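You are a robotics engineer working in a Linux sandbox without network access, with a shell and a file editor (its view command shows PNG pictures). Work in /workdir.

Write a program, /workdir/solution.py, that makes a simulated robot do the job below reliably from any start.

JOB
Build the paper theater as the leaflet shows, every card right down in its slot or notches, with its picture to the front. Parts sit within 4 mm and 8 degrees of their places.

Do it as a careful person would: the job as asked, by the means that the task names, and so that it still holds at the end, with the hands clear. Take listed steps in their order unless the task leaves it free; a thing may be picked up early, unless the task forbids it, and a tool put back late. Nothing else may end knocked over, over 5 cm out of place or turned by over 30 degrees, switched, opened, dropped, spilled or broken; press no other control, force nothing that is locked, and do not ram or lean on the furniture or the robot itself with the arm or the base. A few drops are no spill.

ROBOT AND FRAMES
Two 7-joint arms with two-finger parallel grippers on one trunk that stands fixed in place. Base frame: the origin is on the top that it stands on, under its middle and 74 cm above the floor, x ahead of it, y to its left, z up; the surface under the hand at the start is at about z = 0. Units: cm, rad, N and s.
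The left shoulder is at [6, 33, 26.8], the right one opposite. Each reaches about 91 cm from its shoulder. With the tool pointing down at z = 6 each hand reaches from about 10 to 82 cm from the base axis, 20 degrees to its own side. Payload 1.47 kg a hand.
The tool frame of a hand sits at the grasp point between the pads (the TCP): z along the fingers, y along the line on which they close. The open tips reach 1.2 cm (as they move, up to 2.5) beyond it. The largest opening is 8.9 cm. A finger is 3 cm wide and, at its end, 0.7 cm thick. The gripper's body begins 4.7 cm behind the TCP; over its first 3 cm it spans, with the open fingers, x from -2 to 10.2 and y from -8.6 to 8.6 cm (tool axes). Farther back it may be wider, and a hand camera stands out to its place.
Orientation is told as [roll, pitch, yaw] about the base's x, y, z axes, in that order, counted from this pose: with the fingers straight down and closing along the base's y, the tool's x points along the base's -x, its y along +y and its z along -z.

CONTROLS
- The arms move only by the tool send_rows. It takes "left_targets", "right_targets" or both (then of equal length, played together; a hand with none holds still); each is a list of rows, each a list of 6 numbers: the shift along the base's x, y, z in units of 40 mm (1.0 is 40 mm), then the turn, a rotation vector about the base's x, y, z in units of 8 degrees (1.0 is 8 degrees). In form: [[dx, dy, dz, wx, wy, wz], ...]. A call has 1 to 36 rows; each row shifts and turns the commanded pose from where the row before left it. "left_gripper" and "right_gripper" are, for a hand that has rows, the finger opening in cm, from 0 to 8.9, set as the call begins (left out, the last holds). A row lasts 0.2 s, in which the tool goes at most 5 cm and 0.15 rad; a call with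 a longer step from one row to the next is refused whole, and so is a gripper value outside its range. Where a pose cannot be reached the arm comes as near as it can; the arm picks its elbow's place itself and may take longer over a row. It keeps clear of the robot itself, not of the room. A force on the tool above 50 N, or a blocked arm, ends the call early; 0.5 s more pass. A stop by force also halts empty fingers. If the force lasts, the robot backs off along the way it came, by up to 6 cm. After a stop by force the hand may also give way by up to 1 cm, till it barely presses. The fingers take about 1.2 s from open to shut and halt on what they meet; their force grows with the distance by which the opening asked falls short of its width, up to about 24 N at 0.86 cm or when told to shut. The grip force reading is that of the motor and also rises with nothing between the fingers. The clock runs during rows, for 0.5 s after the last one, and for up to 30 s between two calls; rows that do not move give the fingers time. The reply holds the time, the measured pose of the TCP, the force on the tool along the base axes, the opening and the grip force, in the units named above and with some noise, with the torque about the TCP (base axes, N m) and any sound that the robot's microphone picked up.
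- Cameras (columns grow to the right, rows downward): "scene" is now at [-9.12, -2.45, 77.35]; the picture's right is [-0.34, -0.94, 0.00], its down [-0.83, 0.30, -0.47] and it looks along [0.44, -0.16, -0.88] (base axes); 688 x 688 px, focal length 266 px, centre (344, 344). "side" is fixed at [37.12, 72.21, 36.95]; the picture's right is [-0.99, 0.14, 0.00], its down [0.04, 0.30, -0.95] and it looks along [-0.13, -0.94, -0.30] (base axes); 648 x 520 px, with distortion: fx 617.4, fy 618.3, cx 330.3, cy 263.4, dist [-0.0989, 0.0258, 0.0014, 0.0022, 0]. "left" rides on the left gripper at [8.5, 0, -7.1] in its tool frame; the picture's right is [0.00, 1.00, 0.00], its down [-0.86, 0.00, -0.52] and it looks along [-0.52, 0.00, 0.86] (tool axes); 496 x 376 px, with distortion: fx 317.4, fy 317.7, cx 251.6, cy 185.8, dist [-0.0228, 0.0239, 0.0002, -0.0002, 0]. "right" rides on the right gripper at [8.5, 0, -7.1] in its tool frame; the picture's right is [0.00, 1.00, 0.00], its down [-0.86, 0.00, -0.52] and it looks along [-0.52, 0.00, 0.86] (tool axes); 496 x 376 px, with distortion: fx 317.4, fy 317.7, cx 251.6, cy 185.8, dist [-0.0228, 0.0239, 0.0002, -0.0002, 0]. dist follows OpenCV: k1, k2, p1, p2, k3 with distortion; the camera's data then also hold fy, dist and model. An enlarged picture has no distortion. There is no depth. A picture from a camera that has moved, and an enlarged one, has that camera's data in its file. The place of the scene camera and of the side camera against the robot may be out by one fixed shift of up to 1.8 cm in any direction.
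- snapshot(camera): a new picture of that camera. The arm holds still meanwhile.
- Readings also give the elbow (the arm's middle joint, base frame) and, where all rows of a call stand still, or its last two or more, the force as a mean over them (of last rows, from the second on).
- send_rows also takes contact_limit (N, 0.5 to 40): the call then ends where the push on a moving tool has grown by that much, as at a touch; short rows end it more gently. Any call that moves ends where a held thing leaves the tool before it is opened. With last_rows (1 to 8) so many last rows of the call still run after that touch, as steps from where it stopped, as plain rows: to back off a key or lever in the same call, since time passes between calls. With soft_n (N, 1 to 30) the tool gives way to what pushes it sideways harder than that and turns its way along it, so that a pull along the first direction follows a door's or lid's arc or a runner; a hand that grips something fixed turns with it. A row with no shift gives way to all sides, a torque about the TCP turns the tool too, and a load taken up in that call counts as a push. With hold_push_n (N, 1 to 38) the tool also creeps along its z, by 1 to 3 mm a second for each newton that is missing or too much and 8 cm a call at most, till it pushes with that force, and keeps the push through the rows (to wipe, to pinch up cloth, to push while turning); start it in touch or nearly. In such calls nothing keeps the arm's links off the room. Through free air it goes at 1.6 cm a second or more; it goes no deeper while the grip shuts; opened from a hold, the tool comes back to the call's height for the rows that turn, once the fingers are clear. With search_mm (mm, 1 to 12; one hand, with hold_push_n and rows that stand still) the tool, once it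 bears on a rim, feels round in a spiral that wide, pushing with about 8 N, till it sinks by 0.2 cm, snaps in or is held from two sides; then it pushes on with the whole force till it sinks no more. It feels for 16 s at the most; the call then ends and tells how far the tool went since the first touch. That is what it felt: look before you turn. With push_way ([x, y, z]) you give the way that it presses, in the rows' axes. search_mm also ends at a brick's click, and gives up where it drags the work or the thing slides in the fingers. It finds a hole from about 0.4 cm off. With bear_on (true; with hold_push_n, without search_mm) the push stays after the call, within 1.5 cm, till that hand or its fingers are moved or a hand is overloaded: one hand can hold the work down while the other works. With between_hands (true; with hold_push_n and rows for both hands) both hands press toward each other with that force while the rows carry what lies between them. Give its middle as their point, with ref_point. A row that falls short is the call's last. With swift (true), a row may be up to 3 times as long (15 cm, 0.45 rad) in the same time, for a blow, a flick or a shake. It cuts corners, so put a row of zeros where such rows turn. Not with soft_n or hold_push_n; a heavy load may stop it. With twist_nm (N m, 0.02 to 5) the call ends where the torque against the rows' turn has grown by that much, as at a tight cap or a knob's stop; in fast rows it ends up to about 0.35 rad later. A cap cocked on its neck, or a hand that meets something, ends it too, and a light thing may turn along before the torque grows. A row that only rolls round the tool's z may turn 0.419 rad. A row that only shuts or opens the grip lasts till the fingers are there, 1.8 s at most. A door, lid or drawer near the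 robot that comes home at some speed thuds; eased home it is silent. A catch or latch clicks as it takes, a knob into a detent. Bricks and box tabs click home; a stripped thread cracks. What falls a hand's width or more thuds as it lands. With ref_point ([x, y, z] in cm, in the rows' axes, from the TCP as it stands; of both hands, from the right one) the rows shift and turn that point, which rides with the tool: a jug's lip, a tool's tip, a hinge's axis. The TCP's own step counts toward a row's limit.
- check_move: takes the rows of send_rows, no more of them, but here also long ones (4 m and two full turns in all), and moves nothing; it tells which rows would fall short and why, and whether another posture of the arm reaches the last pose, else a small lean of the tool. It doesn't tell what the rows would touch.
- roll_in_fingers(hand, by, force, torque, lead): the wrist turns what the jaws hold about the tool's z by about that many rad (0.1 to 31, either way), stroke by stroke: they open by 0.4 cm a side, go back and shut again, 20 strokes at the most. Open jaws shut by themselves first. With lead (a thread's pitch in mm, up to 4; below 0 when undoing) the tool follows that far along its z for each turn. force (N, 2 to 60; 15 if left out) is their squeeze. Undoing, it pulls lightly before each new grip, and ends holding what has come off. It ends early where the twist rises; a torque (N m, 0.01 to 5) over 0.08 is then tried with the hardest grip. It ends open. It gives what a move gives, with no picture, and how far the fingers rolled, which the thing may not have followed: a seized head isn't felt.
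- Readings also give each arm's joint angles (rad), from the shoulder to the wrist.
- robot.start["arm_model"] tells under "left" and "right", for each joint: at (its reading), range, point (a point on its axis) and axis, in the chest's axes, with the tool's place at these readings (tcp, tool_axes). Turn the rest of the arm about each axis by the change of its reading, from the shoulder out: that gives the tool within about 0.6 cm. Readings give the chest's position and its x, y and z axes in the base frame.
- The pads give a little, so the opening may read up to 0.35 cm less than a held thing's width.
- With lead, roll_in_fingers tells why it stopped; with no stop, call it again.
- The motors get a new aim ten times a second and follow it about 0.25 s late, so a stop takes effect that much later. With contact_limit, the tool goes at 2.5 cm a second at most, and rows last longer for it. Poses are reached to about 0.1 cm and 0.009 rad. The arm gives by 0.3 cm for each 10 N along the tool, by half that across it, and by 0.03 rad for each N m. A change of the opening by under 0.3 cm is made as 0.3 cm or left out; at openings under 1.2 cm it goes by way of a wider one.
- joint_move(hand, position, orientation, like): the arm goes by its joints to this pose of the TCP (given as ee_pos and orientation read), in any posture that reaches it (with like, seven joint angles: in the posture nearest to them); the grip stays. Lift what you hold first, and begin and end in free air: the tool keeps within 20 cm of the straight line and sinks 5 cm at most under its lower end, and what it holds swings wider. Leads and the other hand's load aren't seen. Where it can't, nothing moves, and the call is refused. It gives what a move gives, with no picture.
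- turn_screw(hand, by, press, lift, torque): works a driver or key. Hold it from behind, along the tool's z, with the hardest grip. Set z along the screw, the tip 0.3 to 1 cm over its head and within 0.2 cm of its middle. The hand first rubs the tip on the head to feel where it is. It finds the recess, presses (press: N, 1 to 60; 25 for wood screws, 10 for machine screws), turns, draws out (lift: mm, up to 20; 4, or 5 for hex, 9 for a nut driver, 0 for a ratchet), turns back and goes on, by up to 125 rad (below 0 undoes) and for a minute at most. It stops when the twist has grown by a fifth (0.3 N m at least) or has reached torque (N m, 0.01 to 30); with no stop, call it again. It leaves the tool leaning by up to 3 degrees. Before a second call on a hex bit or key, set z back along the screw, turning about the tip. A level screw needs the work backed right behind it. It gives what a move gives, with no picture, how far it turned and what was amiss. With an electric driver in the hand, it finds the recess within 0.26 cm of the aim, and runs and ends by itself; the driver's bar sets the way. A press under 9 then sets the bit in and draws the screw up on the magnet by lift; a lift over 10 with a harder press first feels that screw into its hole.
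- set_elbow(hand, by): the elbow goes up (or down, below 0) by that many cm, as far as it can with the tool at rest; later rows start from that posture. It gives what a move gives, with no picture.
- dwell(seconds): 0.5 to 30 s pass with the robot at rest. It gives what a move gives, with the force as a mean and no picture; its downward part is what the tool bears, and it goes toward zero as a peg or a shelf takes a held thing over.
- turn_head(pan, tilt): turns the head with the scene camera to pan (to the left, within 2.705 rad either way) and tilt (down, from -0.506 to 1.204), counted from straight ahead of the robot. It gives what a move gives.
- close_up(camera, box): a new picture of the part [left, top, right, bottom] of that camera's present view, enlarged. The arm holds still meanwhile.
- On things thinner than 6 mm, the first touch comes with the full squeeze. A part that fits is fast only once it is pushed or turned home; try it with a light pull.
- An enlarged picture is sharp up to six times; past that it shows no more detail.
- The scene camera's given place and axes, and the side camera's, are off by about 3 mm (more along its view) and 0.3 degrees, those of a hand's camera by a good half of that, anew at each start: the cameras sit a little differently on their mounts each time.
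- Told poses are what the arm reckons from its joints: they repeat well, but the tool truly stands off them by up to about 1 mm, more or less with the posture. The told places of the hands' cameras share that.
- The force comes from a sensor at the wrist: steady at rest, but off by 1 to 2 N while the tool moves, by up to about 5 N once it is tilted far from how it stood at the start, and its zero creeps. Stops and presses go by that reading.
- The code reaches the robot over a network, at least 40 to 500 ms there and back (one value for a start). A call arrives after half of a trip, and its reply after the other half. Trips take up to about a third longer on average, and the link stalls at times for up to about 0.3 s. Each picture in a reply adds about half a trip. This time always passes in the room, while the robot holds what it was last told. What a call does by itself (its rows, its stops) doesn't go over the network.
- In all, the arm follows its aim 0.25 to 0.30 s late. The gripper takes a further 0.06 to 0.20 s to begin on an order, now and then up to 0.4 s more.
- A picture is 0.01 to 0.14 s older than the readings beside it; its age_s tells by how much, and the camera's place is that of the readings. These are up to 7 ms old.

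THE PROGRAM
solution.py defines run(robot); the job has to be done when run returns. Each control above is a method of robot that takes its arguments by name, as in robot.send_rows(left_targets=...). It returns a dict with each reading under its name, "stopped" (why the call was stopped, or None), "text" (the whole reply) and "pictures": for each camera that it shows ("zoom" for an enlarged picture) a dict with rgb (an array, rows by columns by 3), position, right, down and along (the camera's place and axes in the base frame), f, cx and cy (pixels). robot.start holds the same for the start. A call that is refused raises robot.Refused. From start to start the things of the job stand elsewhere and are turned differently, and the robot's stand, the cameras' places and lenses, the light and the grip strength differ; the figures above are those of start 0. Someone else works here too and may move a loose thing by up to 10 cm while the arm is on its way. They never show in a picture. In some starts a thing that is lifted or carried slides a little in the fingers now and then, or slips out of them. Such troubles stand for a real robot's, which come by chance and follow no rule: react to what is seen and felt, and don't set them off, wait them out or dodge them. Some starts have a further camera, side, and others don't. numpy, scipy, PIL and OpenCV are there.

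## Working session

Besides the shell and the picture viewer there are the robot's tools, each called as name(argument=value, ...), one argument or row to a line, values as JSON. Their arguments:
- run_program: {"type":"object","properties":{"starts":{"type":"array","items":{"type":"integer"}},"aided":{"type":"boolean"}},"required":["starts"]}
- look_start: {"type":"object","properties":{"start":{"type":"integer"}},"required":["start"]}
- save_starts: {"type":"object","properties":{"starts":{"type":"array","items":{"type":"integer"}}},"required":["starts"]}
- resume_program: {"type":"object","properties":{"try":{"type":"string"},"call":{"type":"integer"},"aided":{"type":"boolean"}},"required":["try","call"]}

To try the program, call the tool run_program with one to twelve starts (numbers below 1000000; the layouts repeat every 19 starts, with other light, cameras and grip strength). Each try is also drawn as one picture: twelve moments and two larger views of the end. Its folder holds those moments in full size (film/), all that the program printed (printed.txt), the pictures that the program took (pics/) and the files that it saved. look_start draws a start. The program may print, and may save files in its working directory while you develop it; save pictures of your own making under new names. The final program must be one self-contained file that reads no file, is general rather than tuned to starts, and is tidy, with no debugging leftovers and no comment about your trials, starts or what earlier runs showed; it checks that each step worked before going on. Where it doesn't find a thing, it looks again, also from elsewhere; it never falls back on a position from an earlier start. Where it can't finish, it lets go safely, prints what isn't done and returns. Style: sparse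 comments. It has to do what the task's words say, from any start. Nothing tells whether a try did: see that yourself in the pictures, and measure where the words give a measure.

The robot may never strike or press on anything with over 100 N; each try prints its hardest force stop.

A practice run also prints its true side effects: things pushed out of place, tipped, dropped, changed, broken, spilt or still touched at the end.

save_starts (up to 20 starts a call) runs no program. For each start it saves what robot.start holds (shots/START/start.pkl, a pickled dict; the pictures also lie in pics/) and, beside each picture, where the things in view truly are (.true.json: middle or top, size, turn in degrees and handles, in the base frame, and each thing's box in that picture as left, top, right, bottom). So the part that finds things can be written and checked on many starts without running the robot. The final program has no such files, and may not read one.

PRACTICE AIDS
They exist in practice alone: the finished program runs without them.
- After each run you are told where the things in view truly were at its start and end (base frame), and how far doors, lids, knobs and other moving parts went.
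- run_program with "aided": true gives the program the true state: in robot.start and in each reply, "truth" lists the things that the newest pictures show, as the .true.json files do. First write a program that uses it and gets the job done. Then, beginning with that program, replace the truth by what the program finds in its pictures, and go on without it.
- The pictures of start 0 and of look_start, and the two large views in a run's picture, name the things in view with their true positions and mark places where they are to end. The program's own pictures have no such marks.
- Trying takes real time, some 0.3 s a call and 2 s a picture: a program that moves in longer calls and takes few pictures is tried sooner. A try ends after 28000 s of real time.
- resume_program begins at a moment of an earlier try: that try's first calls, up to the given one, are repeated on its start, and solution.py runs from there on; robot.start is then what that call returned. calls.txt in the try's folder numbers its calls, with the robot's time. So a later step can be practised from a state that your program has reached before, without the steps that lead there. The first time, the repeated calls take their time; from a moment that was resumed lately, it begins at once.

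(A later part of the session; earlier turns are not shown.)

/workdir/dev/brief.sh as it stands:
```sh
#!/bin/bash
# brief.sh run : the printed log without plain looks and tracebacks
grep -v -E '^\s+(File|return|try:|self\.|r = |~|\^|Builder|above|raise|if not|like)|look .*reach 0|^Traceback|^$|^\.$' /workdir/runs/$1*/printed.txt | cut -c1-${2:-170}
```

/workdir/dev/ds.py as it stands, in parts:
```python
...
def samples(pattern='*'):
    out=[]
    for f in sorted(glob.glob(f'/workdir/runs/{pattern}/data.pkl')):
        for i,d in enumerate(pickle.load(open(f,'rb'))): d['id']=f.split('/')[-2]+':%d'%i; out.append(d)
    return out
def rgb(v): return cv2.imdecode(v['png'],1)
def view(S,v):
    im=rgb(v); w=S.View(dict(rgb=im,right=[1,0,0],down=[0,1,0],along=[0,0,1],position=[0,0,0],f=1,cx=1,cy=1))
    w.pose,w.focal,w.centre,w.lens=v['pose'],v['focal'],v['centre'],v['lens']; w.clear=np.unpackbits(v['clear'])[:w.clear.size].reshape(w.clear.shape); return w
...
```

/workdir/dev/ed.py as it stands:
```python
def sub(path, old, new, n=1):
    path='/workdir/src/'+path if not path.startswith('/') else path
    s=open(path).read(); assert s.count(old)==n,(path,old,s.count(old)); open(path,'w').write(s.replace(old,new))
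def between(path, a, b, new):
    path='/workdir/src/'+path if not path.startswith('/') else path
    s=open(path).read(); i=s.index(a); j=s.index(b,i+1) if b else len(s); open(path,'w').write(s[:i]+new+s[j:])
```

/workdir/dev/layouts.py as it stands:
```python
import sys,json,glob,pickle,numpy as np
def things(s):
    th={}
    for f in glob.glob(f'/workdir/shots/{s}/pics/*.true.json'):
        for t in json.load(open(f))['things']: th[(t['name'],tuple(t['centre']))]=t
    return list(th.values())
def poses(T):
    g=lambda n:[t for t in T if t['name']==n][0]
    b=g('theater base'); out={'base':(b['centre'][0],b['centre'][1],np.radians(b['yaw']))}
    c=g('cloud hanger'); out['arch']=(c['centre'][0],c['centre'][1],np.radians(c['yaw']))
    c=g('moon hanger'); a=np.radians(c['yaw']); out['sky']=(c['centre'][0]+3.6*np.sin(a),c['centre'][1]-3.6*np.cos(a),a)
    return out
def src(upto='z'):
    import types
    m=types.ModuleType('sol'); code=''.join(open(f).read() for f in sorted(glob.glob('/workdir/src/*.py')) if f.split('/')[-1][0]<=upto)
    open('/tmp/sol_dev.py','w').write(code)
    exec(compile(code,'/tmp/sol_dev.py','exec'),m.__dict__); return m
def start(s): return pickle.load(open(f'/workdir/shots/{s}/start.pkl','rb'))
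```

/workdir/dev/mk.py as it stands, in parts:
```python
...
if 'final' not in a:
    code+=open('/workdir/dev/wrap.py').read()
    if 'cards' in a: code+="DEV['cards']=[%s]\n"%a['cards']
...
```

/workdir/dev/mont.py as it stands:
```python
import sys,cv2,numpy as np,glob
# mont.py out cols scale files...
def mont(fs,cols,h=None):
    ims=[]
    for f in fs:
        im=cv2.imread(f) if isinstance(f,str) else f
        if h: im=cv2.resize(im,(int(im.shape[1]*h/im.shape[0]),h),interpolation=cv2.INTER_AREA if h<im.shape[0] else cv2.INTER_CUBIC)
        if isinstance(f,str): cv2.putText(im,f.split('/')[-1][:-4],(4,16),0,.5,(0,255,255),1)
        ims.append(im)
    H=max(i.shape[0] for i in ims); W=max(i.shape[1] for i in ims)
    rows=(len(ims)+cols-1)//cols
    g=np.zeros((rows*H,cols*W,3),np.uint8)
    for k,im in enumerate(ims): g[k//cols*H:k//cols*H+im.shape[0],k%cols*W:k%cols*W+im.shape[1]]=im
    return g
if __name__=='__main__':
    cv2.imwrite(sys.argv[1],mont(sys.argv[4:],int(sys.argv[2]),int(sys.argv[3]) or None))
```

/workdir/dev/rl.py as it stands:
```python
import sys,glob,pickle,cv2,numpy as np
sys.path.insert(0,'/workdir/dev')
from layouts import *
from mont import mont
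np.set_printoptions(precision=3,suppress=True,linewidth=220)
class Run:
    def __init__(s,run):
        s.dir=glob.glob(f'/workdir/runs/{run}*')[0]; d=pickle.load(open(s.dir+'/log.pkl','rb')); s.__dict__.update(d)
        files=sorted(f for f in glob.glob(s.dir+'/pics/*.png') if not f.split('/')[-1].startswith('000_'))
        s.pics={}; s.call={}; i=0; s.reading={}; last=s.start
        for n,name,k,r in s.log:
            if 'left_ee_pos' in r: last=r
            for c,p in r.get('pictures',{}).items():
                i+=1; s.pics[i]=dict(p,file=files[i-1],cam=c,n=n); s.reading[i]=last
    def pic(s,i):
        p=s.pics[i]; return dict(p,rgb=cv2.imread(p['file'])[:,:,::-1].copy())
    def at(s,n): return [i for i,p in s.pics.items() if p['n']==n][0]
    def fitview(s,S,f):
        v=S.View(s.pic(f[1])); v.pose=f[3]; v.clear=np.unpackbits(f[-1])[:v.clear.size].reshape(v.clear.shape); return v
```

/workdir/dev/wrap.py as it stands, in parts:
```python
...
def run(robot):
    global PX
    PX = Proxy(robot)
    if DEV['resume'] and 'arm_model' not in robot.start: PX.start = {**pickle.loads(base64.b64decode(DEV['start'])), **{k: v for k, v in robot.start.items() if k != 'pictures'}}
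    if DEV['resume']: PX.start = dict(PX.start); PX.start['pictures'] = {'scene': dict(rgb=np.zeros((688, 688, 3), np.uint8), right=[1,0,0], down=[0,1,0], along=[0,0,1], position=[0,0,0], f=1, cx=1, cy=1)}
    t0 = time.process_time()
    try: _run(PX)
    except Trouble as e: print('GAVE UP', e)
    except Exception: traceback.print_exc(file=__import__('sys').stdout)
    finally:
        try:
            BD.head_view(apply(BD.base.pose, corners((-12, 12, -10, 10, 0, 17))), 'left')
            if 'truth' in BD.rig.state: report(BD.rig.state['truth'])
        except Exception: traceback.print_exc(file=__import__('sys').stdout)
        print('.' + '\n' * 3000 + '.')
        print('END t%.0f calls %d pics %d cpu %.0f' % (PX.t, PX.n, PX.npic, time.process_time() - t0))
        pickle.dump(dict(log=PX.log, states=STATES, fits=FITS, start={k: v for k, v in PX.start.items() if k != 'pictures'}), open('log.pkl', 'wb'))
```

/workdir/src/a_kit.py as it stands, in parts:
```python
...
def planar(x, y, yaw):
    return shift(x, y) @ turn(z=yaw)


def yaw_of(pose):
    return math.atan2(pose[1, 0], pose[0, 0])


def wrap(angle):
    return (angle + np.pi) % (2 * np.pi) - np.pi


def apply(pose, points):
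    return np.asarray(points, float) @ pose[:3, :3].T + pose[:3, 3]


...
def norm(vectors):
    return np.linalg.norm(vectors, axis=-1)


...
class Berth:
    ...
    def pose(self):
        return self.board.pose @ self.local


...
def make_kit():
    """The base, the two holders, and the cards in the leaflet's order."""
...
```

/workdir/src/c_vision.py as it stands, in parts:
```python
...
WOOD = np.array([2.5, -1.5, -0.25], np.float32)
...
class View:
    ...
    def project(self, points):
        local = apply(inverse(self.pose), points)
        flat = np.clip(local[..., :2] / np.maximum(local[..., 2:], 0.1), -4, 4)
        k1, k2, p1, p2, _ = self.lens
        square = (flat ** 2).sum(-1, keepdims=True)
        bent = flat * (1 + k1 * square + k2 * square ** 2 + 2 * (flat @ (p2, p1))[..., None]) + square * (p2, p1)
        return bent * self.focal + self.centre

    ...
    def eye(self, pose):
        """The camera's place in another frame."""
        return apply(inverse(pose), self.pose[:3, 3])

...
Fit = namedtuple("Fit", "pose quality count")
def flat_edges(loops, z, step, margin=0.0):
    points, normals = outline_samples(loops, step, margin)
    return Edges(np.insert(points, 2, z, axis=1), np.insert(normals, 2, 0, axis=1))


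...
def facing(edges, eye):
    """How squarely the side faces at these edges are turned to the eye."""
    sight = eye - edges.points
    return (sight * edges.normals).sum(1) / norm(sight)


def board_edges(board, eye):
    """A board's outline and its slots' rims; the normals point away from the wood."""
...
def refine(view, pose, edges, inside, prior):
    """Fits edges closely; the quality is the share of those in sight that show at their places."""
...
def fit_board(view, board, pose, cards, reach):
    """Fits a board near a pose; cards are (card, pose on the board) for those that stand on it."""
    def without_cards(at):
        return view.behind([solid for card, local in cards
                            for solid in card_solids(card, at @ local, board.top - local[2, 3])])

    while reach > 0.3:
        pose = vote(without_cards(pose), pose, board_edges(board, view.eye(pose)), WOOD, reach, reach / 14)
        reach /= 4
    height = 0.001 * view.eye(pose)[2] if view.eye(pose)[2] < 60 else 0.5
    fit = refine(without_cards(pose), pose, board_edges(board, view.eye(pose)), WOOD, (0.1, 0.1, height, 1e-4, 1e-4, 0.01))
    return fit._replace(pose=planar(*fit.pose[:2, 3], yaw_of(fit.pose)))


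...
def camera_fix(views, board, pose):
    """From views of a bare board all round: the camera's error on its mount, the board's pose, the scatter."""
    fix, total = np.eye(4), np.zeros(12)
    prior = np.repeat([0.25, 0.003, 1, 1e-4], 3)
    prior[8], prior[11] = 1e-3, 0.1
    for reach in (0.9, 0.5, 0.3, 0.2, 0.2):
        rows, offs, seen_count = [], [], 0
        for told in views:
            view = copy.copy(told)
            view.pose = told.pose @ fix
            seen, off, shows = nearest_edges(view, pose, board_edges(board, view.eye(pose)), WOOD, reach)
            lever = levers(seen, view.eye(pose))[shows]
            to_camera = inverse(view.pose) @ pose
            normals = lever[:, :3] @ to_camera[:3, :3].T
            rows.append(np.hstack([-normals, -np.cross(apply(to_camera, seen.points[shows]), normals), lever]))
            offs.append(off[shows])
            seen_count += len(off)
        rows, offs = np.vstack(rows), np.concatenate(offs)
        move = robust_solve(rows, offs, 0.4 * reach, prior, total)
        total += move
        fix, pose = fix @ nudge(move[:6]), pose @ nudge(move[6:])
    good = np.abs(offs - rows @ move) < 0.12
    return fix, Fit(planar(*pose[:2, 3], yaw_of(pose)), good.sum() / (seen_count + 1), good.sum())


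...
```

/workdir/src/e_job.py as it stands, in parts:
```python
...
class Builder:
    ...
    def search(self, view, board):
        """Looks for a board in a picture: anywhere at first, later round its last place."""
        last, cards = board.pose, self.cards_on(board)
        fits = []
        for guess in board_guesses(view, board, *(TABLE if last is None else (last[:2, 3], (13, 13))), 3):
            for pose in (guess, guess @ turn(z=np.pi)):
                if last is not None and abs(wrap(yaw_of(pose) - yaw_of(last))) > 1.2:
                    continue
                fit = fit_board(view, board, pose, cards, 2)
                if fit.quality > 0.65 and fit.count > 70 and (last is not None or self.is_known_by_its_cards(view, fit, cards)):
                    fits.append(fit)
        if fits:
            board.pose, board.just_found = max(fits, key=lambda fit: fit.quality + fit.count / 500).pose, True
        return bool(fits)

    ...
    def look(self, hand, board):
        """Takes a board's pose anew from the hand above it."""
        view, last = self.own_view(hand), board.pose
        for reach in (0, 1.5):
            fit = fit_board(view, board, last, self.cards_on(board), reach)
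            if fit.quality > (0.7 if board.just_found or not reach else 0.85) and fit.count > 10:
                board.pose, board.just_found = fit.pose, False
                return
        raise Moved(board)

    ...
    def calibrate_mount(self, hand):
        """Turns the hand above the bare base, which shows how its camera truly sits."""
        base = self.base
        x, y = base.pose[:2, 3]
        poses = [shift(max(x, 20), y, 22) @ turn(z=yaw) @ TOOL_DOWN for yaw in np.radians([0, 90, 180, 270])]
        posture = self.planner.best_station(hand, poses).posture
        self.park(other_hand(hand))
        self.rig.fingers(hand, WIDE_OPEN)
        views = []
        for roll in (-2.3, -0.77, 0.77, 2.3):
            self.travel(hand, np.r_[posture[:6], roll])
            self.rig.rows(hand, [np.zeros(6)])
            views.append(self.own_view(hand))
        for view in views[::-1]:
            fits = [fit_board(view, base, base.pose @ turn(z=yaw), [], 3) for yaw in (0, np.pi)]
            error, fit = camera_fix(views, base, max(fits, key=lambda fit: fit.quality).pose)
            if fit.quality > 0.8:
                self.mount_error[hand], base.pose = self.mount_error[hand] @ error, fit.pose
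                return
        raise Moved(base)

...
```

run_program(
  starts=[20,21,24,26,27,28,29,31],
  aided=true,
)

```text
start 20: the program ran to its end; ended at 461 s after 266 calls; force stops 0; side effects: theater cottage is still touched; picture: runs/018_start20/film.png
truly, at the start (base frame, cm): theater base middle [29.4, 1.8, 1.1], turned -14.0 degrees; night sky card middle [35.3, -22.2, 7.5], turned -91.0 degrees; hill card middle [30.9, 27.5, 4.3], turned -77.0 degrees; pine tree card middle [27.8, -27.3, 5.2], turned -91.0 degrees; cottage card middle [24.8, 22.0, 4.4], turned -77.0 degrees; hedgehog card middle [27.9, -17.8, 3.2], turned -91.0 degrees; toadstool card middle [22.8, 30.7, 3.6], turned -77.0 degrees; fence card middle [20.6, -22.0, 2.4], turned -91.0 degrees; stage arch middle [34.7, 28.3, 7.5], turned -77.0 degrees; notched rail middle [20.4, 25.0, 2.2], turned -77.0 degrees; notched rail middle [24.2, -22.0, 2.2], turned -91.0 degrees; moon hanger middle [31.4, -22.1, 4.0], turned -91.0 degrees; cloud hanger middle [27.4, 26.7, 3.3], turned -77.0 degrees; mini mister middle [38.3, 48.5, 4.1], turned -90.0 degrees; black dauber middle [45.3, 48.5, 3.9], turned -105.0 degrees; leaflet middle [59.7, 0.5, 13.3], turned -100.0 degrees
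truly, at the end (base frame, cm): theater base middle [29.4, 1.8, 1.1], turned -14.0 degrees; night sky card middle [30.9, 7.6, 7.7], turned -14.0 degrees; hill card middle [30.3, 5.3, 4.5], turned -14.0 degrees; pine tree card middle [25.3, 4.0, 5.3], turned -14.0 degrees; cottage card middle [13.9, 56.8, 41.7], turned 72.0 degrees; hedgehog card middle [27.9, 0.9, 3.4], turned -14.0 degrees; toadstool card middle [21.6, 35.6, 2.6], turned 103.0 degrees; fence card middle [20.6, -22.0, 2.4], turned -91.0 degrees; stage arch middle [34.7, 28.3, 7.5], turned -77.0 degrees; notched rail middle [20.4, 25.0, 2.2], turned -77.0 degrees; notched rail middle [24.2, -22.0, 2.2], turned -91.0 degrees; moon hanger middle [31.4, -22.1, 4.0], turned -91.0 degrees; cloud hanger middle [27.4, 26.7, 3.3], turned -77.0 degrees; heart page middle [13.8, -70.3, 1.5], turned -88.0 degrees; dauber cap middle [24.3, 55.5, 1.0], turned 90.0 degrees; flower page middle [22.8, -70.3, 1.5], turned -92.0 degrees




















































































































































































































































































































































































































































































































































































































































































































































































































































































































































































































































































































































































































































































































































































































































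











































































































































































































































































































































































































































































































































































































































































































































































































































































































































































































































































































.
END t460 calls 266 pics 75 cpu 16

start 21: the program ran to its end; ended at 799 s after 448 calls; force stops 0; side effects: none; picture: runs/018_start21/film.png
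truly, at the start (base frame, cm): theater base middle [26.0, -2.0, 1.1], turned -4.0 degrees; night sky card middle [43.3, -31.2, 7.5], turned -102.0 degrees; hill card middle [38.7, 25.5, 4.3], turned -91.0 degrees; pine tree card middle [35.0, -34.8, 5.2], turned -102.0 degrees; cottage card middle [31.4, 21.7, 4.4], turned -91.0 degrees; hedgehog card middle [36.9, -25.5, 3.2], turned -102.0 degrees; toadstool card middle [31.6, 30.7, 3.6], turned -91.0 degrees; fence card middle [29.0, -28.3, 2.4], turned -102.0 degrees; stage arch middle [42.5, 25.4, 7.5], turned -91.0 degrees; notched rail middle [27.9, 25.7, 2.2], turned -91.0 degrees; notched rail middle [32.5, -29.0, 2.2], turned -102.0 degrees; moon hanger middle [39.6, -30.5, 4.0], turned -102.0 degrees; cloud hanger middle [35.1, 25.6, 3.3], turned -91.0 degrees; leaflet middle [62.0, -8.5, 13.3], turned -92.0 degrees; black dauber middle [45.3, 43.5, 3.9], turned -105.0 degrees; mini mister middle [38.3, 43.5, 4.1], turned -90.0 degrees
truly, at the end (base frame, cm): theater base middle [25.9, -2.0, 1.1], turned -4.0 degrees; night sky card middle [26.3, 4.0, 7.7], turned -4.0 degrees; hill card middle [26.1, 1.6, 4.5], turned -4.0 degrees; pine tree card middle [21.4, -0.6, 5.3], turned -4.0 degrees; cottage card middle [29.3, -1.0, 4.6], turned -4.0 degrees; hedgehog card middle [9.7, -6.1, 0.2], turned -126.0 degrees; toadstool card middle [31.5, 30.6, 3.6], turned -90.0 degrees; fence card middle [28.8, -28.4, 2.4], turned -101.0 degrees; stage arch middle [25.6, -8.0, 7.7], turned -4.0 degrees; notched rail middle [17.9, -1.5, 14.2], turned -93.0 degrees; notched rail middle [32.4, -28.9, 2.2], turned -101.0 degrees; moon hanger middle [39.3, -30.4, 4.0], turned -101.0 degrees; cloud hanger middle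 [18.4, 9.1, 0.2], turned 176.0 degrees; dauber cap middle [24.3, 57.5, 1.0], turned 90.0 degrees; dauber cap middle [24.3, 50.5, 1.0], turned 90.0 degrees; heart page middle [13.8, -75.3, 1.5], turned -88.0 degrees








































































































































































































































































































































































































































































































































































































































































































































































































































































































































































































































































































































































































































































































































































































































































































































































































































































































































































































































































































































































































































































































































































































































































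






















































































































































































































































































.
END t799 calls 448 pics 115 cpu 15

start 24: the program ran to its end; ended at 560 s after 273 calls; force stops 0; side effects: none; picture: runs/018_start24/film.png
truly, at the start (base frame, cm): theater base middle [37.6, -0.9, 1.1], turned 150.0 degrees; night sky card middle [35.6, -30.6, 7.5], turned -103.0 degrees; hill card middle [36.1, 27.6, 4.3], turned -88.0 degrees; pine tree card middle [27.1, -34.0, 5.2], turned -103.0 degrees; cottage card middle [29.0, 23.3, 4.4], turned -88.0 degrees; hedgehog card middle [29.3, -24.7, 3.2], turned -103.0 degrees; toadstool card middle [28.7, 32.3, 3.6], turned -88.0 degrees; fence card middle [21.3, -27.3, 2.4], turned -103.0 degrees; stage arch middle [39.9, 27.7, 7.5], turned -88.0 degrees; notched rail middle [25.3, 27.2, 2.2], turned -88.0 degrees; notched rail middle [24.8, -28.1, 2.2], turned -103.0 degrees; moon hanger middle [31.8, -29.8, 4.0], turned -103.0 degrees; cloud hanger middle [32.5, 27.5, 3.3], turned -88.0 degrees; mini mister middle [38.3, 43.5, 4.1], turned -90.0 degrees; black dauber middle [45.3, 43.5, 3.9], turned -105.0 degrees; stamp scrubber middle [31.3, 43.5, 3.1], turned -60.0 degrees
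truly, at the end (base frame, cm): theater base middle [37.5, -0.9, 1.1], turned 150.0 degrees; night sky card middle [34.5, -6.1, 7.7], turned 150.0 degrees; hill card middle [36.1, 26.7, 4.3], turned -88.0 degrees; pine tree card middle [28.0, -30.1, 3.9], turned -103.0 degrees; cottage card middle [29.0, 23.3, 4.4], turned -88.0 degrees; hedgehog card middle [29.3, -24.4, 3.2], turned -103.0 degrees; toadstool card middle [28.7, 32.3, 3.6], turned -88.0 degrees; fence card middle [21.3, -27.3, 2.4], turned -103.0 degrees; stage arch middle [39.9, 27.7, 7.5], turned -88.0 degrees; notched rail middle [25.2, 27.2, 2.2], turned -88.0 degrees; notched rail middle [24.8, -28.1, 2.2], turned -103.0 degrees; moon hanger middle [31.8, -29.8, 4.0], turned -103.0 degrees; cloud hanger middle [32.4, 27.5, 3.3], turned -88.0 degrees; dauber cap middle [24.3, 57.5, 1.0], turned 90.0 degrees; dauber cap middle [24.3, 50.5, 1.0], turned 90.0 degrees; heart page middle [13.8, -75.3, 1.5], turned -88.0 degrees











































































































































































































































































































































































































































































































































































































































































































































































































































































































































































































































































































































































































































































































































































































































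




















































































































































































































































































































































































































































































































































































































































































































































































































































































































































































































































































































.
END t559 calls 273 pics 88 cpu 29

start 26: the program ran to its end; ended at 29 s after 32 calls; force stops 0; side effects: none; picture: runs/018_start26/film.png
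truly, at the start (base frame, cm): theater base middle [37.5, 4.9, 1.1], turned 109.0 degrees; night sky card middle [31.7, -21.2, 7.5], turned -68.0 degrees; hill card middle [41.7, 30.9, 4.3], turned -90.0 degrees; pine tree card middle [26.7, -28.8, 5.2], turned -68.0 degrees; cottage card middle [34.5, 26.9, 4.4], turned -90.0 degrees; hedgehog card middle [23.2, -20.0, 3.2], turned -68.0 degrees; toadstool card middle [34.5, 35.9, 3.6], turned -90.0 degrees; fence card middle [18.1, -26.7, 2.4], turned -68.0 degrees; stage arch middle [45.6, 30.9, 7.5], turned -90.0 degrees; notched rail middle [30.9, 30.9, 2.2], turned -90.0 degrees; notched rail middle [21.5, -25.3, 2.2], turned -68.0 degrees; moon hanger middle [28.1, -22.6, 4.0], turned -68.0 degrees; cloud hanger middle [38.1, 30.9, 3.3], turned -90.0 degrees; leaflet middle [60.1, -5.6, 13.3], turned -92.0 degrees; mini mister middle [38.3, 48.5, 4.1], turned -90.0 degrees; black dauber middle [45.3, 48.5, 3.9], turned -105.0 degrees
truly, at the end (base frame, cm): theater base middle [37.5, 4.9, 1.1], turned 109.0 degrees; night sky card middle [31.7, -21.2, 7.5], turned -68.0 degrees; hill card middle [41.7, 30.9, 4.3], turned -90.0 degrees; pine tree card middle [26.7, -28.8, 5.2], turned -68.0 degrees; cottage card middle [34.5, 26.9, 4.4], turned -90.0 degrees; hedgehog card middle [23.2, -20.0, 3.2], turned -68.0 degrees; toadstool card middle [34.5, 35.9, 3.6], turned -90.0 degrees; fence card middle [18.1, -26.7, 2.4], turned -68.0 degrees; stage arch middle [45.6, 30.9, 7.5], turned -90.0 degrees; notched rail middle [30.9, 30.9, 2.2], turned -90.0 degrees; notched rail middle [21.5, -25.3, 2.2], turned -68.0 degrees; moon hanger middle [28.1, -22.6, 4.0], turned -68.0 degrees; cloud hanger middle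 [38.1, 30.9, 3.3], turned -90.0 degrees; heart page middle [13.8, -70.3, 1.5], turned -88.0 degrees; dauber cap middle [24.3, 62.5, 1.0], turned 90.0 degrees; dauber cap middle [24.3, 55.5, 1.0], turned 90.0 degrees







































































































































































































































































































































































































































































































































































































































































































































































































































































































































































































































































































































































































































































































































































































































































































































































































































































































































































































































































































































































































































































































































































































































































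



























































































































































































































































































.
END t10 calls 32 pics 28 cpu 8

start 27: the program ran to its end; ended at 1279 s after 658 calls; force stops 0; side effects: none; picture: runs/018_start27/film.png
truly, at the start (base frame, cm): theater base middle [23.9, -5.4, 1.1], turned 24.0 degrees; night sky card middle [45.3, -32.2, 7.5], turned -66.0 degrees; hill card middle [26.8, 20.4, 4.3], turned -106.0 degrees; pine tree card middle [40.5, -40.0, 5.2], turned -66.0 degrees; cottage card middle [18.8, 18.5, 4.4], turned -106.0 degrees; hedgehog card middle [36.7, -31.3, 3.2], turned -66.0 degrees; toadstool card middle [21.3, 27.2, 3.6], turned -106.0 degrees; fence card middle [31.9, -38.2, 2.4], turned -66.0 degrees; stage arch middle [30.5, 19.3, 7.5], turned -106.0 degrees; notched rail middle [16.4, 23.3, 2.2], turned -106.0 degrees; notched rail middle [35.2, -36.7, 2.2], turned -66.0 degrees; moon hanger middle [41.7, -33.8, 4.0], turned -66.0 degrees; cloud hanger middle [23.4, 21.4, 3.3], turned -106.0 degrees; card holder middle [38.4, -35.3, 0.9], turned -66.0 degrees; leaflet middle [62.5, 5.8, 13.3], turned -96.0 degrees; mini mister middle [38.3, 38.5, 4.1], turned -90.0 degrees
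truly, at the end (base frame, cm): theater base middle [23.9, -5.5, 1.1], turned 24.0 degrees; night sky card middle [21.4, 0.1, 7.7], turned 24.0 degrees; hill card middle [26.9, 21.4, 4.3], turned -106.0 degrees; pine tree card middle [19.2, -6.3, 5.3], turned 24.0 degrees; cottage card middle [26.5, -3.0, 4.6], turned 24.0 degrees; hedgehog card middle [18.7, -9.6, 2.4], turned -130.0 degrees; toadstool card middle [21.1, 27.3, 3.6], turned -106.0 degrees; fence card middle [25.2, -9.0, 3.8], turned 24.0 degrees; stage arch middle [26.4, -11.2, 7.7], turned 24.0 degrees; notched rail middle [24.4, -1.2, 2.4], turned -156.0 degrees; notched rail middle [23.6, -5.2, 14.9], turned -88.0 degrees; moon hanger middle [23.5, -9.4, 15.2], turned -121.0 degrees; cloud hanger middle [17.0, 18.7, 2.0], turned -146.0 degrees; dauber cap middle [24.3, 52.5, 1.0], turned 90.0 degrees









































































































































































































































































































































































































































































































































































































































































































































































































































































































































































































































































































































































































































































































































































































































































































































































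




















































































































































































































































































































































































































































































































































































































































































































































































































































































































































































.
END t1279 calls 658 pics 158 cpu 26

start 28: the program ran to its end; ended at 1077 s after 595 calls; force stops 0; side effects: none; picture: runs/018_start28/film.png
truly, at the start (base frame, cm): theater base middle [37.6, 1.7, 1.1], turned 149.0 degrees; night sky card middle [37.2, -29.9, 7.5], turned -122.0 degrees; hill card middle [33.2, 31.7, 4.3], turned -94.0 degrees; pine tree card middle [28.1, -30.4, 5.2], turned -122.0 degrees; cottage card middle [25.8, 28.2, 4.4], turned -94.0 degrees; hedgehog card middle [33.1, -22.3, 3.2], turned -122.0 degrees; toadstool card middle [26.4, 37.2, 3.6], turned -94.0 degrees; fence card middle [24.7, -22.2, 2.4], turned -122.0 degrees; stage arch middle [37.1, 31.5, 7.5], turned -94.0 degrees; notched rail middle [22.5, 32.5, 2.2], turned -94.0 degrees; notched rail middle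 [27.7, -24.1, 2.2], turned -122.0 degrees; moon hanger middle [33.9, -27.9, 4.0], turned -122.0 degrees; cloud hanger middle [29.7, 32.0, 3.3], turned -94.0 degrees; mini mister middle [38.3, 48.5, 4.1], turned -90.0 degrees; black dauber middle [45.3, 48.5, 3.9], turned -105.0 degrees; stamp scrubber middle [31.3, 48.5, 3.1], turned -60.0 degrees
truly, at the end (base frame, cm): theater base middle [37.6, 1.7, 1.1], turned 149.0 degrees; night sky card middle [34.5, -3.4, 7.7], turned 149.0 degrees; hill card middle [26.4, 14.8, 1.1], turned -127.0 degrees; pine tree card middle [24.5, -10.9, 0.2], turned 166.0 degrees; cottage card middle [25.8, 27.5, 4.4], turned -94.0 degrees; hedgehog card middle [34.0, 3.5, 2.4], turned -166.0 degrees; toadstool card middle [26.4, 37.2, 3.6], turned -94.0 degrees; fence card middle [39.4, 4.8, 2.6], turned 149.0 degrees; stage arch middle [37.3, 31.4, 7.5], turned -94.0 degrees; notched rail middle [22.5, 32.5, 2.2], turned -94.0 degrees; notched rail middle [27.7, -24.1, 2.2], turned -122.0 degrees; moon hanger middle [33.9, -27.9, 4.0], turned -122.0 degrees; cloud hanger middle [29.5, 32.0, 3.3], turned -94.0 degrees; heart page middle [13.8, -70.3, 1.5], turned -88.0 degrees; dauber cap middle [24.3, 62.5, 1.0], turned 90.0 degrees; dauber cap middle [24.3, 55.5, 1.0], turned 90.0 degrees


















































































































































































































































































































































































































































































































































































































































































































































































































































































































































































































































































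











































































































































































































































































































































































































































































































































































































































































































































































































































































































































































































































































































































































































































































































































































































































































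.
END t1077 calls 595 pics 166 cpu 31

start 29: the program ran to its end; ended at 1057 s after 483 calls; force stops 0; side effects: none; picture: runs/018_start29/film.png
truly, at the start (base frame, cm): theater base middle [38.5, -0.3, 1.1], turned -10.0 degrees; night sky card middle [45.6, -25.0, 7.5], turned -91.0 degrees; hill card middle [35.0, 30.7, 4.3], turned -71.0 degrees; pine tree card middle [38.0, -30.1, 5.2], turned -91.0 degrees; cottage card middle [29.5, 24.5, 4.4], turned -71.0 degrees; hedgehog card middle [38.2, -20.6, 3.2], turned -91.0 degrees; toadstool card middle [26.5, 33.0, 3.6], turned -71.0 degrees; fence card middle [30.9, -24.7, 2.4], turned -91.0 degrees; stage arch middle [38.6, 31.9, 7.5], turned -71.0 degrees; notched rail middle [24.7, 27.1, 2.2], turned -71.0 degrees; notched rail middle [34.5, -24.8, 2.2], turned -91.0 degrees; moon hanger middle [41.7, -25.0, 4.0], turned -91.0 degrees; cloud hanger middle [31.6, 29.5, 3.3], turned -71.0 degrees; mini mister middle [38.3, 48.5, 4.1], turned -90.0 degrees; black dauber middle [45.3, 48.5, 3.9], turned -105.0 degrees; card holder middle [31.6, 29.5, 0.9], turned -71.0 degrees
truly, at the end (base frame, cm): theater base middle [38.4, -0.2, 1.1], turned -10.0 degrees; night sky card middle [39.4, 5.5, 7.7], turned -10.0 degrees; hill card middle [39.1, 3.3, 4.5], turned -10.0 degrees; pine tree card middle [34.1, 1.7, 5.3], turned -10.0 degrees; cottage card middle [15.8, 14.7, 0.2], turned -80.0 degrees; hedgehog card middle [28.6, 0.2, 2.4], turned 4.0 degrees; toadstool card middle [18.2, 4.9, 0.2], turned -34.0 degrees; fence card middle [26.7, -20.2, 1.9], turned -95.0 degrees; stage arch middle [37.4, -6.4, 7.7], turned -10.0 degrees; notched rail middle [30.5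, 0.7, 14.2], turned -99.0 degrees; notched rail middle [34.6, -24.8, 2.2], turned -91.0 degrees; moon hanger middle [41.6, -24.8, 4.0], turned -91.0 degrees; cloud hanger middle [23.4, 1.3, 2.8], turned 56.0 degrees; heart page middle [13.8, -70.3, 1.5], turned -88.0 degrees; dauber cap middle [24.3, 62.5, 1.0], turned 90.0 degrees; dauber cap middle [24.3, 55.5, 1.0], turned 90.0 degrees























































































































































































































































































































































































































































































































































































































































































































































































































































































































































































































































































































































































































































































































































































































































































































































































































































































































































































































































































































































































































































































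






































































































































































































































































































































































































































































.
END t1056 calls 483 pics 126 cpu 19

start 31: the program ran to its end; ended at 947 s after 518 calls; force stops 0; side effects: theater arch is still touched; picture: runs/018_start31/film.png
truly, at the start (base frame, cm): theater base middle [30.8, 1.1, 1.1], turned -162.0 degrees; night sky card middle [39.0, -31.3, 7.5], turned -91.0 degrees; hill card middle [33.2, 26.2, 4.3], turned -93.0 degrees; pine tree card middle [31.4, -36.3, 5.2], turned -91.0 degrees; cottage card middle [25.8, 22.6, 4.4], turned -93.0 degrees; hedgehog card middle [31.6, -26.8, 3.2], turned -91.0 degrees; toadstool card middle [26.3, 31.6, 3.6], turned -93.0 degrees; fence card middle [24.3, -31.0, 2.4], turned -91.0 degrees; stage arch middle [37.1, 26.0, 7.5], turned -93.0 degrees; notched rail middle [22.4, 26.8, 2.2], turned -93.0 degrees; notched rail middle [27.9, -31.1, 2.2], turned -91.0 degrees; moon hanger middle [35.1, -31.2, 4.0], turned -91.0 degrees; cloud hanger middle [29.6, 26.4, 3.3], turned -93.0 degrees; leaflet middle [57.7, -0.4, 13.3], turned -83.0 degrees; mini mister middle [33.3, 43.5, 4.1], turned -90.0 degrees; black dauber middle [40.3, 43.5, 3.9], turned -105.0 degrees
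truly, at the end (base frame, cm): theater base middle [30.7, 1.1, 1.1], turned -163.0 degrees; night sky card middle [20.3, -14.2, 1.8], turned -99.0 degrees; hill card middle [31.8, -2.3, 4.5], turned -163.0 degrees; pine tree card middle [35.5, 1.4, 5.3], turned -163.0 degrees; cottage card middle [27.8, -1.0, 4.6], turned -163.0 degrees; hedgehog card middle [31.5, 2.6, 3.4], turned -163.0 degrees; toadstool card middle [26.0, 11.4, 0.2], turned 28.0 degrees; fence card middle [29.6, 4.5, 2.6], turned -162.0 degrees; stage arch middle [8.8, 3.6, 2.8], turned -63.0 degrees; notched rail middle [14.8, 7.3, 0.5], turned -63.0 degrees; notched rail middle [27.9, -32.3, 2.2], turned -91.0 degrees; moon hanger middle [35.1, -31.2, 4.0], turned -91.0 degrees; cloud hanger middle [29.5, 26.2, 3.3], turned -93.0 degrees; dauber cap middle [19.3, 57.5, 1.0], turned 90.0 degrees; spray top middle [26.3, 57.5, 1.7], turned 90.0 degrees; dauber cap middle [19.3, 50.5, 1.0], turned 90.0 degrees























































































































































































































































































































































































































































































































































































































































































































































































































































































































































































































































































































































































































































































































































































































































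







































































































































































































































































































































































































































































































































































































































































































































































































































































































































































































































































































.
END t947 calls 518 pics 129 cpu 26
```

```bash
cd /workdir && python3 - <<'E'
import sys; sys.path.insert(0,'dev')
from ed import *
W='/workdir/dev/wrap.py'
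sub(W,"        print('.' + '\\n' * 3000 + '.')\n","")
sub(W,"    t0 = time.process_time()\n","    t0 = time.process_time(); import sys; out = sys.stdout; sys.stdout = open('log.txt', 'w', buffering=1)\n")
sub(W,"        pickle.dump(dict(log=PX.log","        sys.stdout = out; print(' '.join(l[:60].strip() for l in open('log.txt') if l.startswith(('TRUTH bad', 'Not fin', 'Traceback', 'END')))[:200])\n        pickle.dump(dict(log=PX.log")
open('dev/brief.sh','w').write('''#!/bin/bash
d=$(ls -d /workdir/runs/$1* | head -1); f=$d/log.txt; [ -f $f ] || f=$d/printed.txt
grep -v -E '^\\s+(File|return|try:|self\\.|r = |~|\\^|Builder|above|raise|if not|like)|look .*reach 0|^Traceback|^$|^\\.$' $f | cut -c1-${2:-170}
''')
E
for s in 20 21 24 26 27 28 29 31; do echo "=== $s"; dev/brief.sh 018_start$s 120 | grep -E '!|DROP|Not fin|Error|SHORT' | grep -v -E 'skipped|slipped out' | uniq -f2 | head -14; done
```

```text
=== 20
DROP slip cottage at [24.86 22.04 25.88] -> ([23.6, 27.2, 3.4], -77.0, 79, [-0.4, 7.2]) 9
   ! #208 show: Trouble the head camera does not make out the card in the fingers
Not finished, because the head camera does not make out the card in the fingers. Not in place: toadstool, fence, stage a
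=== 21
DROP slip hedgehog at [14.57 -8.91 29.09] -> ([9.7, -6.1, 0.2], -126.0, 90, [0.0, 0.3]) 9
DROP slip toadstool at [31.55 30.71 17.64] -> ([31.5, 30.6, 3.6], -90.0, 0, [0.5, 6.8]) 9
DROP slip fence at [ 28.85 -28.35  21.92] -> ([28.9, -28.4, 2.4], -101.0, 0, [0.5, 4.2]) 9
DROP slip right rail at [ 32.26 -28.99  20.72] -> ([32.4, -28.9, 2.2], -101.0, 0, [0.5, 3.9]) 9
DROP slip moon hanger at [ 39.4  -30.49  21.21] -> ([39.3, -30.4, 4.0], -101.0, 2, [0.4, 7.5]) 9
DROP slip cloud hanger at [18.25 10.21 28.06] -> ([18.4, 9.1, 0.2], 176.0, 90, [0.0, 0.3]) 9
=== 24
DROP slip hill at [36.37 17.78 17.45] -> ([36.1, 26.7, 4.3], -88.0, 0, [0.5, 8.0]) 9
DROP slip pine tree at [ 27.15 -33.86  27.64] -> ([28.0, -30.1, 3.9], -103.0, 57, [-0.9, 8.7]) 9
   ! #165 look: Moved the holder of the stage arch is not where it was
Not finished, because it took too many attempts. Not in place: cottage, hedgehog, toadstool, fence, stage arch, left rai
=== 26
   ! #8 calibrate: Moved the theater base is not where it was
Not finished, because it took too many attempts. Not in place: night sky, hill, pine tree, cottage, hedgehog, toadstool,
=== 27
DROP slip hill at [29.54 29.77 18.22] -> ([27.1, 21.4, 4.3], -106.0, 0, [0.5, 8.0]) 9
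DROP slip hedgehog at [ 20.41 -11.25  27.9 ] -> ([19.2, -9.3, 2.4], -127.0, 90, [2.2, 2.5]) 9
DROP slip toadstool at [20.91 26.08 16.96] -> ([21.3, 27.2, 3.6], -107.0, 0, [0.5, 6.8]) 9
   ! #294 feed_in: Trouble the card does not go in
   ! #436 press_home: Trouble the card is not right down in its place
DROP slip fence at [28.03 -7.65  5.93] -> ([25.2, -8.9, 3.8], 24.0, 9, [0.7, 6.8]) 9
DROP slip left rail at [21.87 -2.47 25.33] -> ([24.4, -1.2, 2.4], -156.0, 90, [2.2, 2.5]) 9
DROP slip right rail at [28.31 -4.09 26.25] -> ([24.4, -1.2, 2.4], -156.0, 90, [2.2, 2.5]) 9
DROP slip moon hanger at [ 20.47 -10.66  28.11] -> ([23.5, -9.4, 15.2], -121.0, 90, [15.0, 15.3]) 9
DROP slip cloud hanger at [18.47 17.97 25.27] -> ([17.0, 18.7, 2.0], -146.0, 90, [1.8, 2.1]) 9
=== 28
DROP slip hill at [25.33  4.79 26.7 ] -> ([26.4, 14.8, 1.2], -127.0, 86, [-0.1, 2.4]) 9
DROP slip pine tree at [33.81 -3.22 30.1 ] -> ([24.5, -10.9, 0.2], 166.0, 90, [0.0, 0.3]) 9
DROP slip cottage at [25.72 27.71 21.9 ] -> ([25.8, 27.5, 4.4], -94.0, 0, [0.5, 8.2]) 9
DROP slip hedgehog at [35.63  0.64 26.12] -> ([33.9, 3.7, 2.4], -165.0, 90, [2.2, 2.5]) 9
   ! #276 feed_in: Trouble the card does not go in
   ! #287 feed_in: Trouble the card has slid in the fingers
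   ! #378 feed_in: Trouble the card does not go in
   ! #389 feed_in: Trouble the card has slid in the fingers
DROP slip toadstool at [26.72 38.49  9.34] -> ([26.4, 37.2, 3.6], -94.0, 0, [0.5, 6.8]) 9
   ! #466 look: Moved the holder of the stage arch is not where it was
Not finished, because it took too many attempts. Not in place: stage arch, left rail, right rail, moon hanger, cloud han
=== 29
DROP slip cottage at [20.11 14.35 28.38] -> ([15.8, 14.7, 0.2], -80.0, 90, [0.0, 0.3]) 9
DROP slip hedgehog at [33.37 -2.95 26.31] -> ([28.6, 0.2, 2.4], 4.0, 90, [2.2, 2.5]) 9
DROP slip toadstool at [17.03 12.29 28.26] -> ([18.2, 4.9, 0.2], -34.0, 90, [0.0, 0.3]) 9
DROP slip fence at [ 24.62 -17.58  25.81] -> ([26.7, -20.2, 1.9], -95.0, 0, [0.0, 3.7]) 9
DROP slip right rail at [ 34.61 -24.82  15.91] -> ([34.6, -24.8, 2.2], -91.0, 0, [0.5, 3.9]) 9
DROP slip moon hanger at [ 41.8 -25.   21.9] -> ([41.6, -24.8, 4.0], -91.0, 3, [0.4, 7.5]) 9
DROP slip cloud hanger at [30.53  1.73 26.74] -> ([23.4, 1.3, 2.8], 56.0, 0, [0.0, 5.7]) 9
=== 31
DROP slip night sky at [ 28.45 -16.04  29.17] -> ([21.1, -14.8, 2.6], -98.0, 111, [0.0, 5.3]) 9
DROP slip toadstool at [22.73  5.96 24.95] -> ([26.0, 11.4, 0.2], 28.0, 90, [0.0, 0.3]) 9
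DROP slip stage arch at [19.4   8.55 29.51] -> ([8.9, 3.7, 2.8], -59.0, 68, [0.0, 5.6]) 9
DROP slip left rail at [15.43 10.47 27.81] -> ([13.8, 6.8, 0.8], -61.0, 69, [0.0, 1.5]) 9
DROP slip right rail at [ 27.92 -30.63  17.33] -> ([14.2, 7.0, 0.7], -62.0, 72, [0.0, 1.3]) 9
DROP slip moon hanger at [ 35.04 -31.23  22.18] -> ([35.1, -31.2, 4.0], -91.0, 0, [0.4, 7.5]) 9
DROP slip cloud hanger at [29.37 26.73 18.04] -> ([29.5, 26.2, 3.3], -93.0, 0, [0.5, 6.2]) 9
```

```bash
cd /workdir && export OMP_NUM_THREADS=1 OPENBLAS_NUM_THREADS=1 && dev/brief.sh 018_start26 | head -8; python3 - <<'E'
import sys; sys.path.insert(0,'dev')
from rl import *
S=src('d'); R=Run('018_start26'); base,H,C=S.make_kit()
for f in R.fits[-4:]: print(f[0],f[1],f[2],f[6],f[7][1:],f[7][0][:2,3])
ims=[]
for f in R.fits[-2:]:
    v=R.fitview(S,f); pose=f[7][0]; fit=S.Fit(*f[7])
    for _ in range(3):
        fit=S.refine(v,fit.pose,S.board_edges(base,v.eye(fit.pose)),S.WOOD,(1,1,1,1e-3,1e-3,0.01)); print(fit[1:],fit.pose[:3,3])
    im=v.rgb[:,:,::-1].astype(np.uint8).copy()
    for p in v.project(S.apply(fit.pose,S.board_edges(base,v.eye(fit.pose)).points)): cv2.circle(im,tuple(np.round(p).astype(int)),1,(0,255,255),-1)
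    ims.append(im)
cv2.imwrite('/tmp/m.png',mont(ims,2,600))
E
```

```text
  #6 found theater base (38.13 3.99 108.68°)
  #6 found holder of the night sky (25.44 -25.12 -67.92°)
  #7 found holder of the stage arch (39.09 30.36 -89.80°)
   ! #8 calibrate: Moved the theater base is not where it was
  #9 found theater base (38.14 4.00 108.68°)
   ! #10 calibrate: Moved the theater base is not where it was
  #11 found theater base (38.13 4.00 108.68°)
   ! #12 calibrate: Moved the theater base is not where it was
board 25 base 2 (np.float64(0.203125), np.int64(84)) [38.468  4.368]
board 26 base 3 (np.float64(0.9961538461538462), np.int64(319)) [38.057  3.992]
board 27 base 2 (np.float64(0.8769230769230769), np.int64(288)) [38.141  3.999]
board 27 base 2 (np.float64(0.2682926829268293), np.int64(77)) [38.552  4.543]
(np.float64(0.9961538461538462), np.int64(319)) [37.919  3.978  1.023]
(np.float64(0.9538461538461539), np.int64(308)) [37.974  3.984  0.943]
(np.float64(0.95), np.int64(307)) [37.991  3.986  0.919]
(np.float64(0.2682926829268293), np.int64(79)) [38.453  4.531  0.131]
(np.float64(0.2682926829268293), np.int64(84)) [38.12   4.542  0.623]
(np.float64(0.21951219512195122), np.int64(75)) [38.083  4.54   0.627]
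```

View /tmp/m.png

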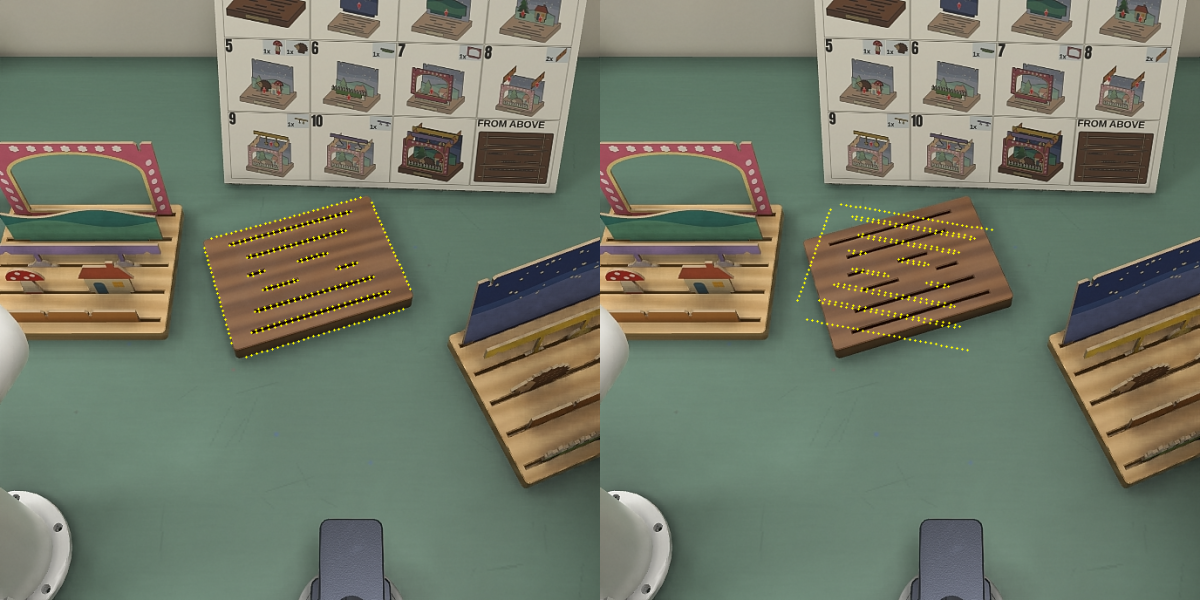

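```bash
cd /workdir && export OMP_NUM_THREADS=1 OPENBLAS_NUM_THREADS=1 && python3 - <<'E'
import sys; sys.path.insert(0,'dev')
from rl import *
S=src('d'); base,H,C=S.make_kit()
for run in ['018_start26','018_start20','018_start21','018_start24','018_start27','018_start28','018_start29','018_start31','017_start3','017_start4','017_start13']:
  R=Run(run)
  f=[f for f in R.fits if f[2]=='base' and f[6]==3 and R.pics[f[1]]['cam']=='zoom'][0]
  v=R.fitview(S,f); fit=S.Fit(*f[7]); out=['%.2f'%fit.quality]
  for _ in range(4):
      fit=S.refine(v,fit.pose,S.board_edges(base,v.eye(fit.pose)),S.WOOD,(1,1,1,1e-3,1e-3,0.01)); out.append('%.2f z%.2f'%(fit.quality,fit.pose[2,3]))
  e=S.board_edges(base,v.eye(fit.pose)); print(run,out,len(e.points),np.round(v.eye(fit.pose),1),np.unique(np.round(S.facing(S.flat_edges([[(-10.5,-7.6),(10.5,-7.6),(10.5,7.6),(-10.5,7.6)]],2.2,30),v.eye(fit.pose)),2)))
E
```

```text
018_start26 ['0.99', '0.08 z0.84', '0.07 z0.85', '0.08 z0.83', '0.09 z0.78'] 320 [11.  44.2 77.2] [-0.56 -0.24  0.01  0.43]
018_start20 ['1.00', '1.00 z-0.18', '1.00 z-0.17', '1.00 z-0.17', '1.00 z-0.16'] 288 [-37.  -10.4  78. ] [-0.53 -0.21  0.03  0.33]
018_start21 ['1.00', '1.00 z0.71', '1.00 z0.71', '1.00 z0.71', '1.00 z0.71'] 297 [-33.   -0.2  77.3] [-0.5  -0.1  -0.09  0.29]
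018_start24 ['1.00', '0.98 z0.81', '0.95 z0.81', '0.95 z0.81', '0.95 z0.81'] 288 [39.5 21.3 77.2] [-0.54 -0.32  0.16  0.35]
018_start27 ['1.00', '1.00 z0.79', '1.00 z0.80', '1.00 z0.80', '1.00 z0.80'] 265 [-26.6  17.7  77.1] [-0.43 -0.3   0.13  0.21]
018_start28 ['0.98', '0.84 z1.25', '0.84 z1.23', '1.00 z1.08', '1.00 z1.06'] 288 [39.  24.6 76.9] [-0.53 -0.36  0.2   0.34]
018_start29 ['0.98', '0.97 z1.16', '1.00 z0.92', '1.00 z0.91', '1.00 z0.92'] 320 [-46.4  -6.6  77. ] [-0.6  -0.16 -0.01  0.43]
018_start31 ['1.00', '0.89 z1.54', '1.00 z1.44', '1.00 z1.34', '1.00 z1.35'] 288 [ 37.9 -10.3  76.5] [-0.54 -0.21  0.03  0.34]
017_start3 ['0.90', '0.93 z0.26', '0.91 z0.22', '0.91 z0.21', '0.90 z0.19'] 320 [-2.3 38.8 77.9] [-0.52 -0.15 -0.1   0.38]
017_start4 ['0.93', '0.93 z0.50', '0.93 z0.50', '0.93 z0.49', '0.93 z0.49'] 288 [-0.1 23.1 77.5] [-0.38 -0.13  0.2 ]
017_start13 ['1.00', '0.24 z-1.06', '0.98 z1.16', '0.95 z1.17', '0.98 z1.16'] 265 [-14.8 -30.   76.9] [-0.44 -0.3   0.05  0.28]
```

```bash
cd /workdir && export OMP_NUM_THREADS=1 OPENBLAS_NUM_THREADS=1 && python3 - <<'E'
import sys; sys.path.insert(0,'dev')
from ed import *
sub('a_kit.py','''def wrap(angle):''','''def levelled(pose):
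    return planar(*pose[:2, 3], yaw_of(pose))


def wrap(angle):''')
sub('c_vision.py','''    fit = refine(without_cards(pose), pose, board_edges(board, view.eye(pose)), WOOD, (0.1, 0.1, height, 1e-4, 1e-4, 0.01))
    return fit._replace(pose=planar(*fit.pose[:2, 3], yaw_of(fit.pose)))''','''    return refine(without_cards(pose), pose, board_edges(board, view.eye(pose)), WOOD, (0.1, 0.1, height, 1e-4, 1e-4, 0.01))''')
sub('c_vision.py','Fit(planar(*pose[:2, 3], yaw_of(pose)), good','Fit(levelled(pose), good')
sub('e_job.py','board.pose, board.just_found = max(fits, key=lambda fit: fit.quality + fit.count / 500).pose, True','best = max(fits, key=lambda fit: fit.quality + fit.count / 500)\n            board.pose, board.just_found = levelled(best.pose), True')
sub('e_job.py','board.pose, board.just_found = fit.pose, False','board.pose, board.just_found = levelled(fit.pose), False')
sub('e_job.py','camera_fix(views, base, max(fits, key=lambda fit: fit.quality).pose)','camera_fix(views, base, levelled(max(fits, key=lambda fit: fit.quality).pose))')
from rl import *
S=src('d'); base,H,C=S.make_kit()
for run in ['018_start26','018_start24','018_start28','018_start29','018_start31','017_start13']:
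  R=Run(run)
  f=[f for f in R.fits if f[2]=='base' and f[6]==3 and R.pics[f[1]]['cam']=='zoom'][0]
  v=R.fitview(S,f); fit=S.fit_board(v,base,f[4],[],3); out=['%.2f z%.2f'%(fit.quality,fit.pose[2,3])]
  for _ in range(4):
      fit=S.refine(v,fit.pose,S.board_edges(base,v.eye(fit.pose)),S.WOOD,(1,1,1,1e-3,1e-3,0.01)); out.append('%.2f z%.2f'%(fit.quality,fit.pose[2,3]))
  print(run,out)
from ds import *
D=samples('018*'); ims=[]
for d in D:
    t=d['truth']; v=d['views'][-1] if 'k' in d['views'][-1] else d['views'][1]; w=view(S,v); p=w.project(np.array(t['centre'])); r=int(13*w.focal[0]/S.norm(w.pose[:3,3]-t['centre']))
    im=cv2.getRectSubPix(rgb(v),(2*r,2*r),tuple(map(float,p)))[:,:,::-1]; im=cv2.resize(im,(230,230),interpolation=cv2.INTER_AREA).copy()
    cv2.putText(im,d['id'][9:]+' '+d['card'][:7],(3,14),0,.5,(0,255,255),1); ims.append(im)
print(len(D)); cv2.imwrite('/tmp/m.png',mont(ims,8))
E
```

```text
018_start26 ['0.99 z0.81', '0.96 z0.96', '0.96 z0.95', '0.96 z0.92', '0.96 z0.91']
018_start24 ['1.00 z0.44', '0.98 z0.75', '0.95 z0.80', '0.95 z0.81', '0.95 z0.81']
018_start28 ['0.98 z0.90', '1.00 z1.08', '1.00 z1.07', '1.00 z1.06', '1.00 z1.05']
018_start29 ['0.98 z0.79', '1.00 z0.92', '1.00 z0.93', '1.00 z0.93', '1.00 z0.94']
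018_start31 ['1.00 z1.09', '1.00 z1.33', '1.00 z1.36', '1.00 z1.34', '1.00 z1.33']
017_start13 ['1.00 z1.01', '0.95 z1.17', '0.95 z1.16', '0.98 z1.15', '1.00 z1.14']
36
```

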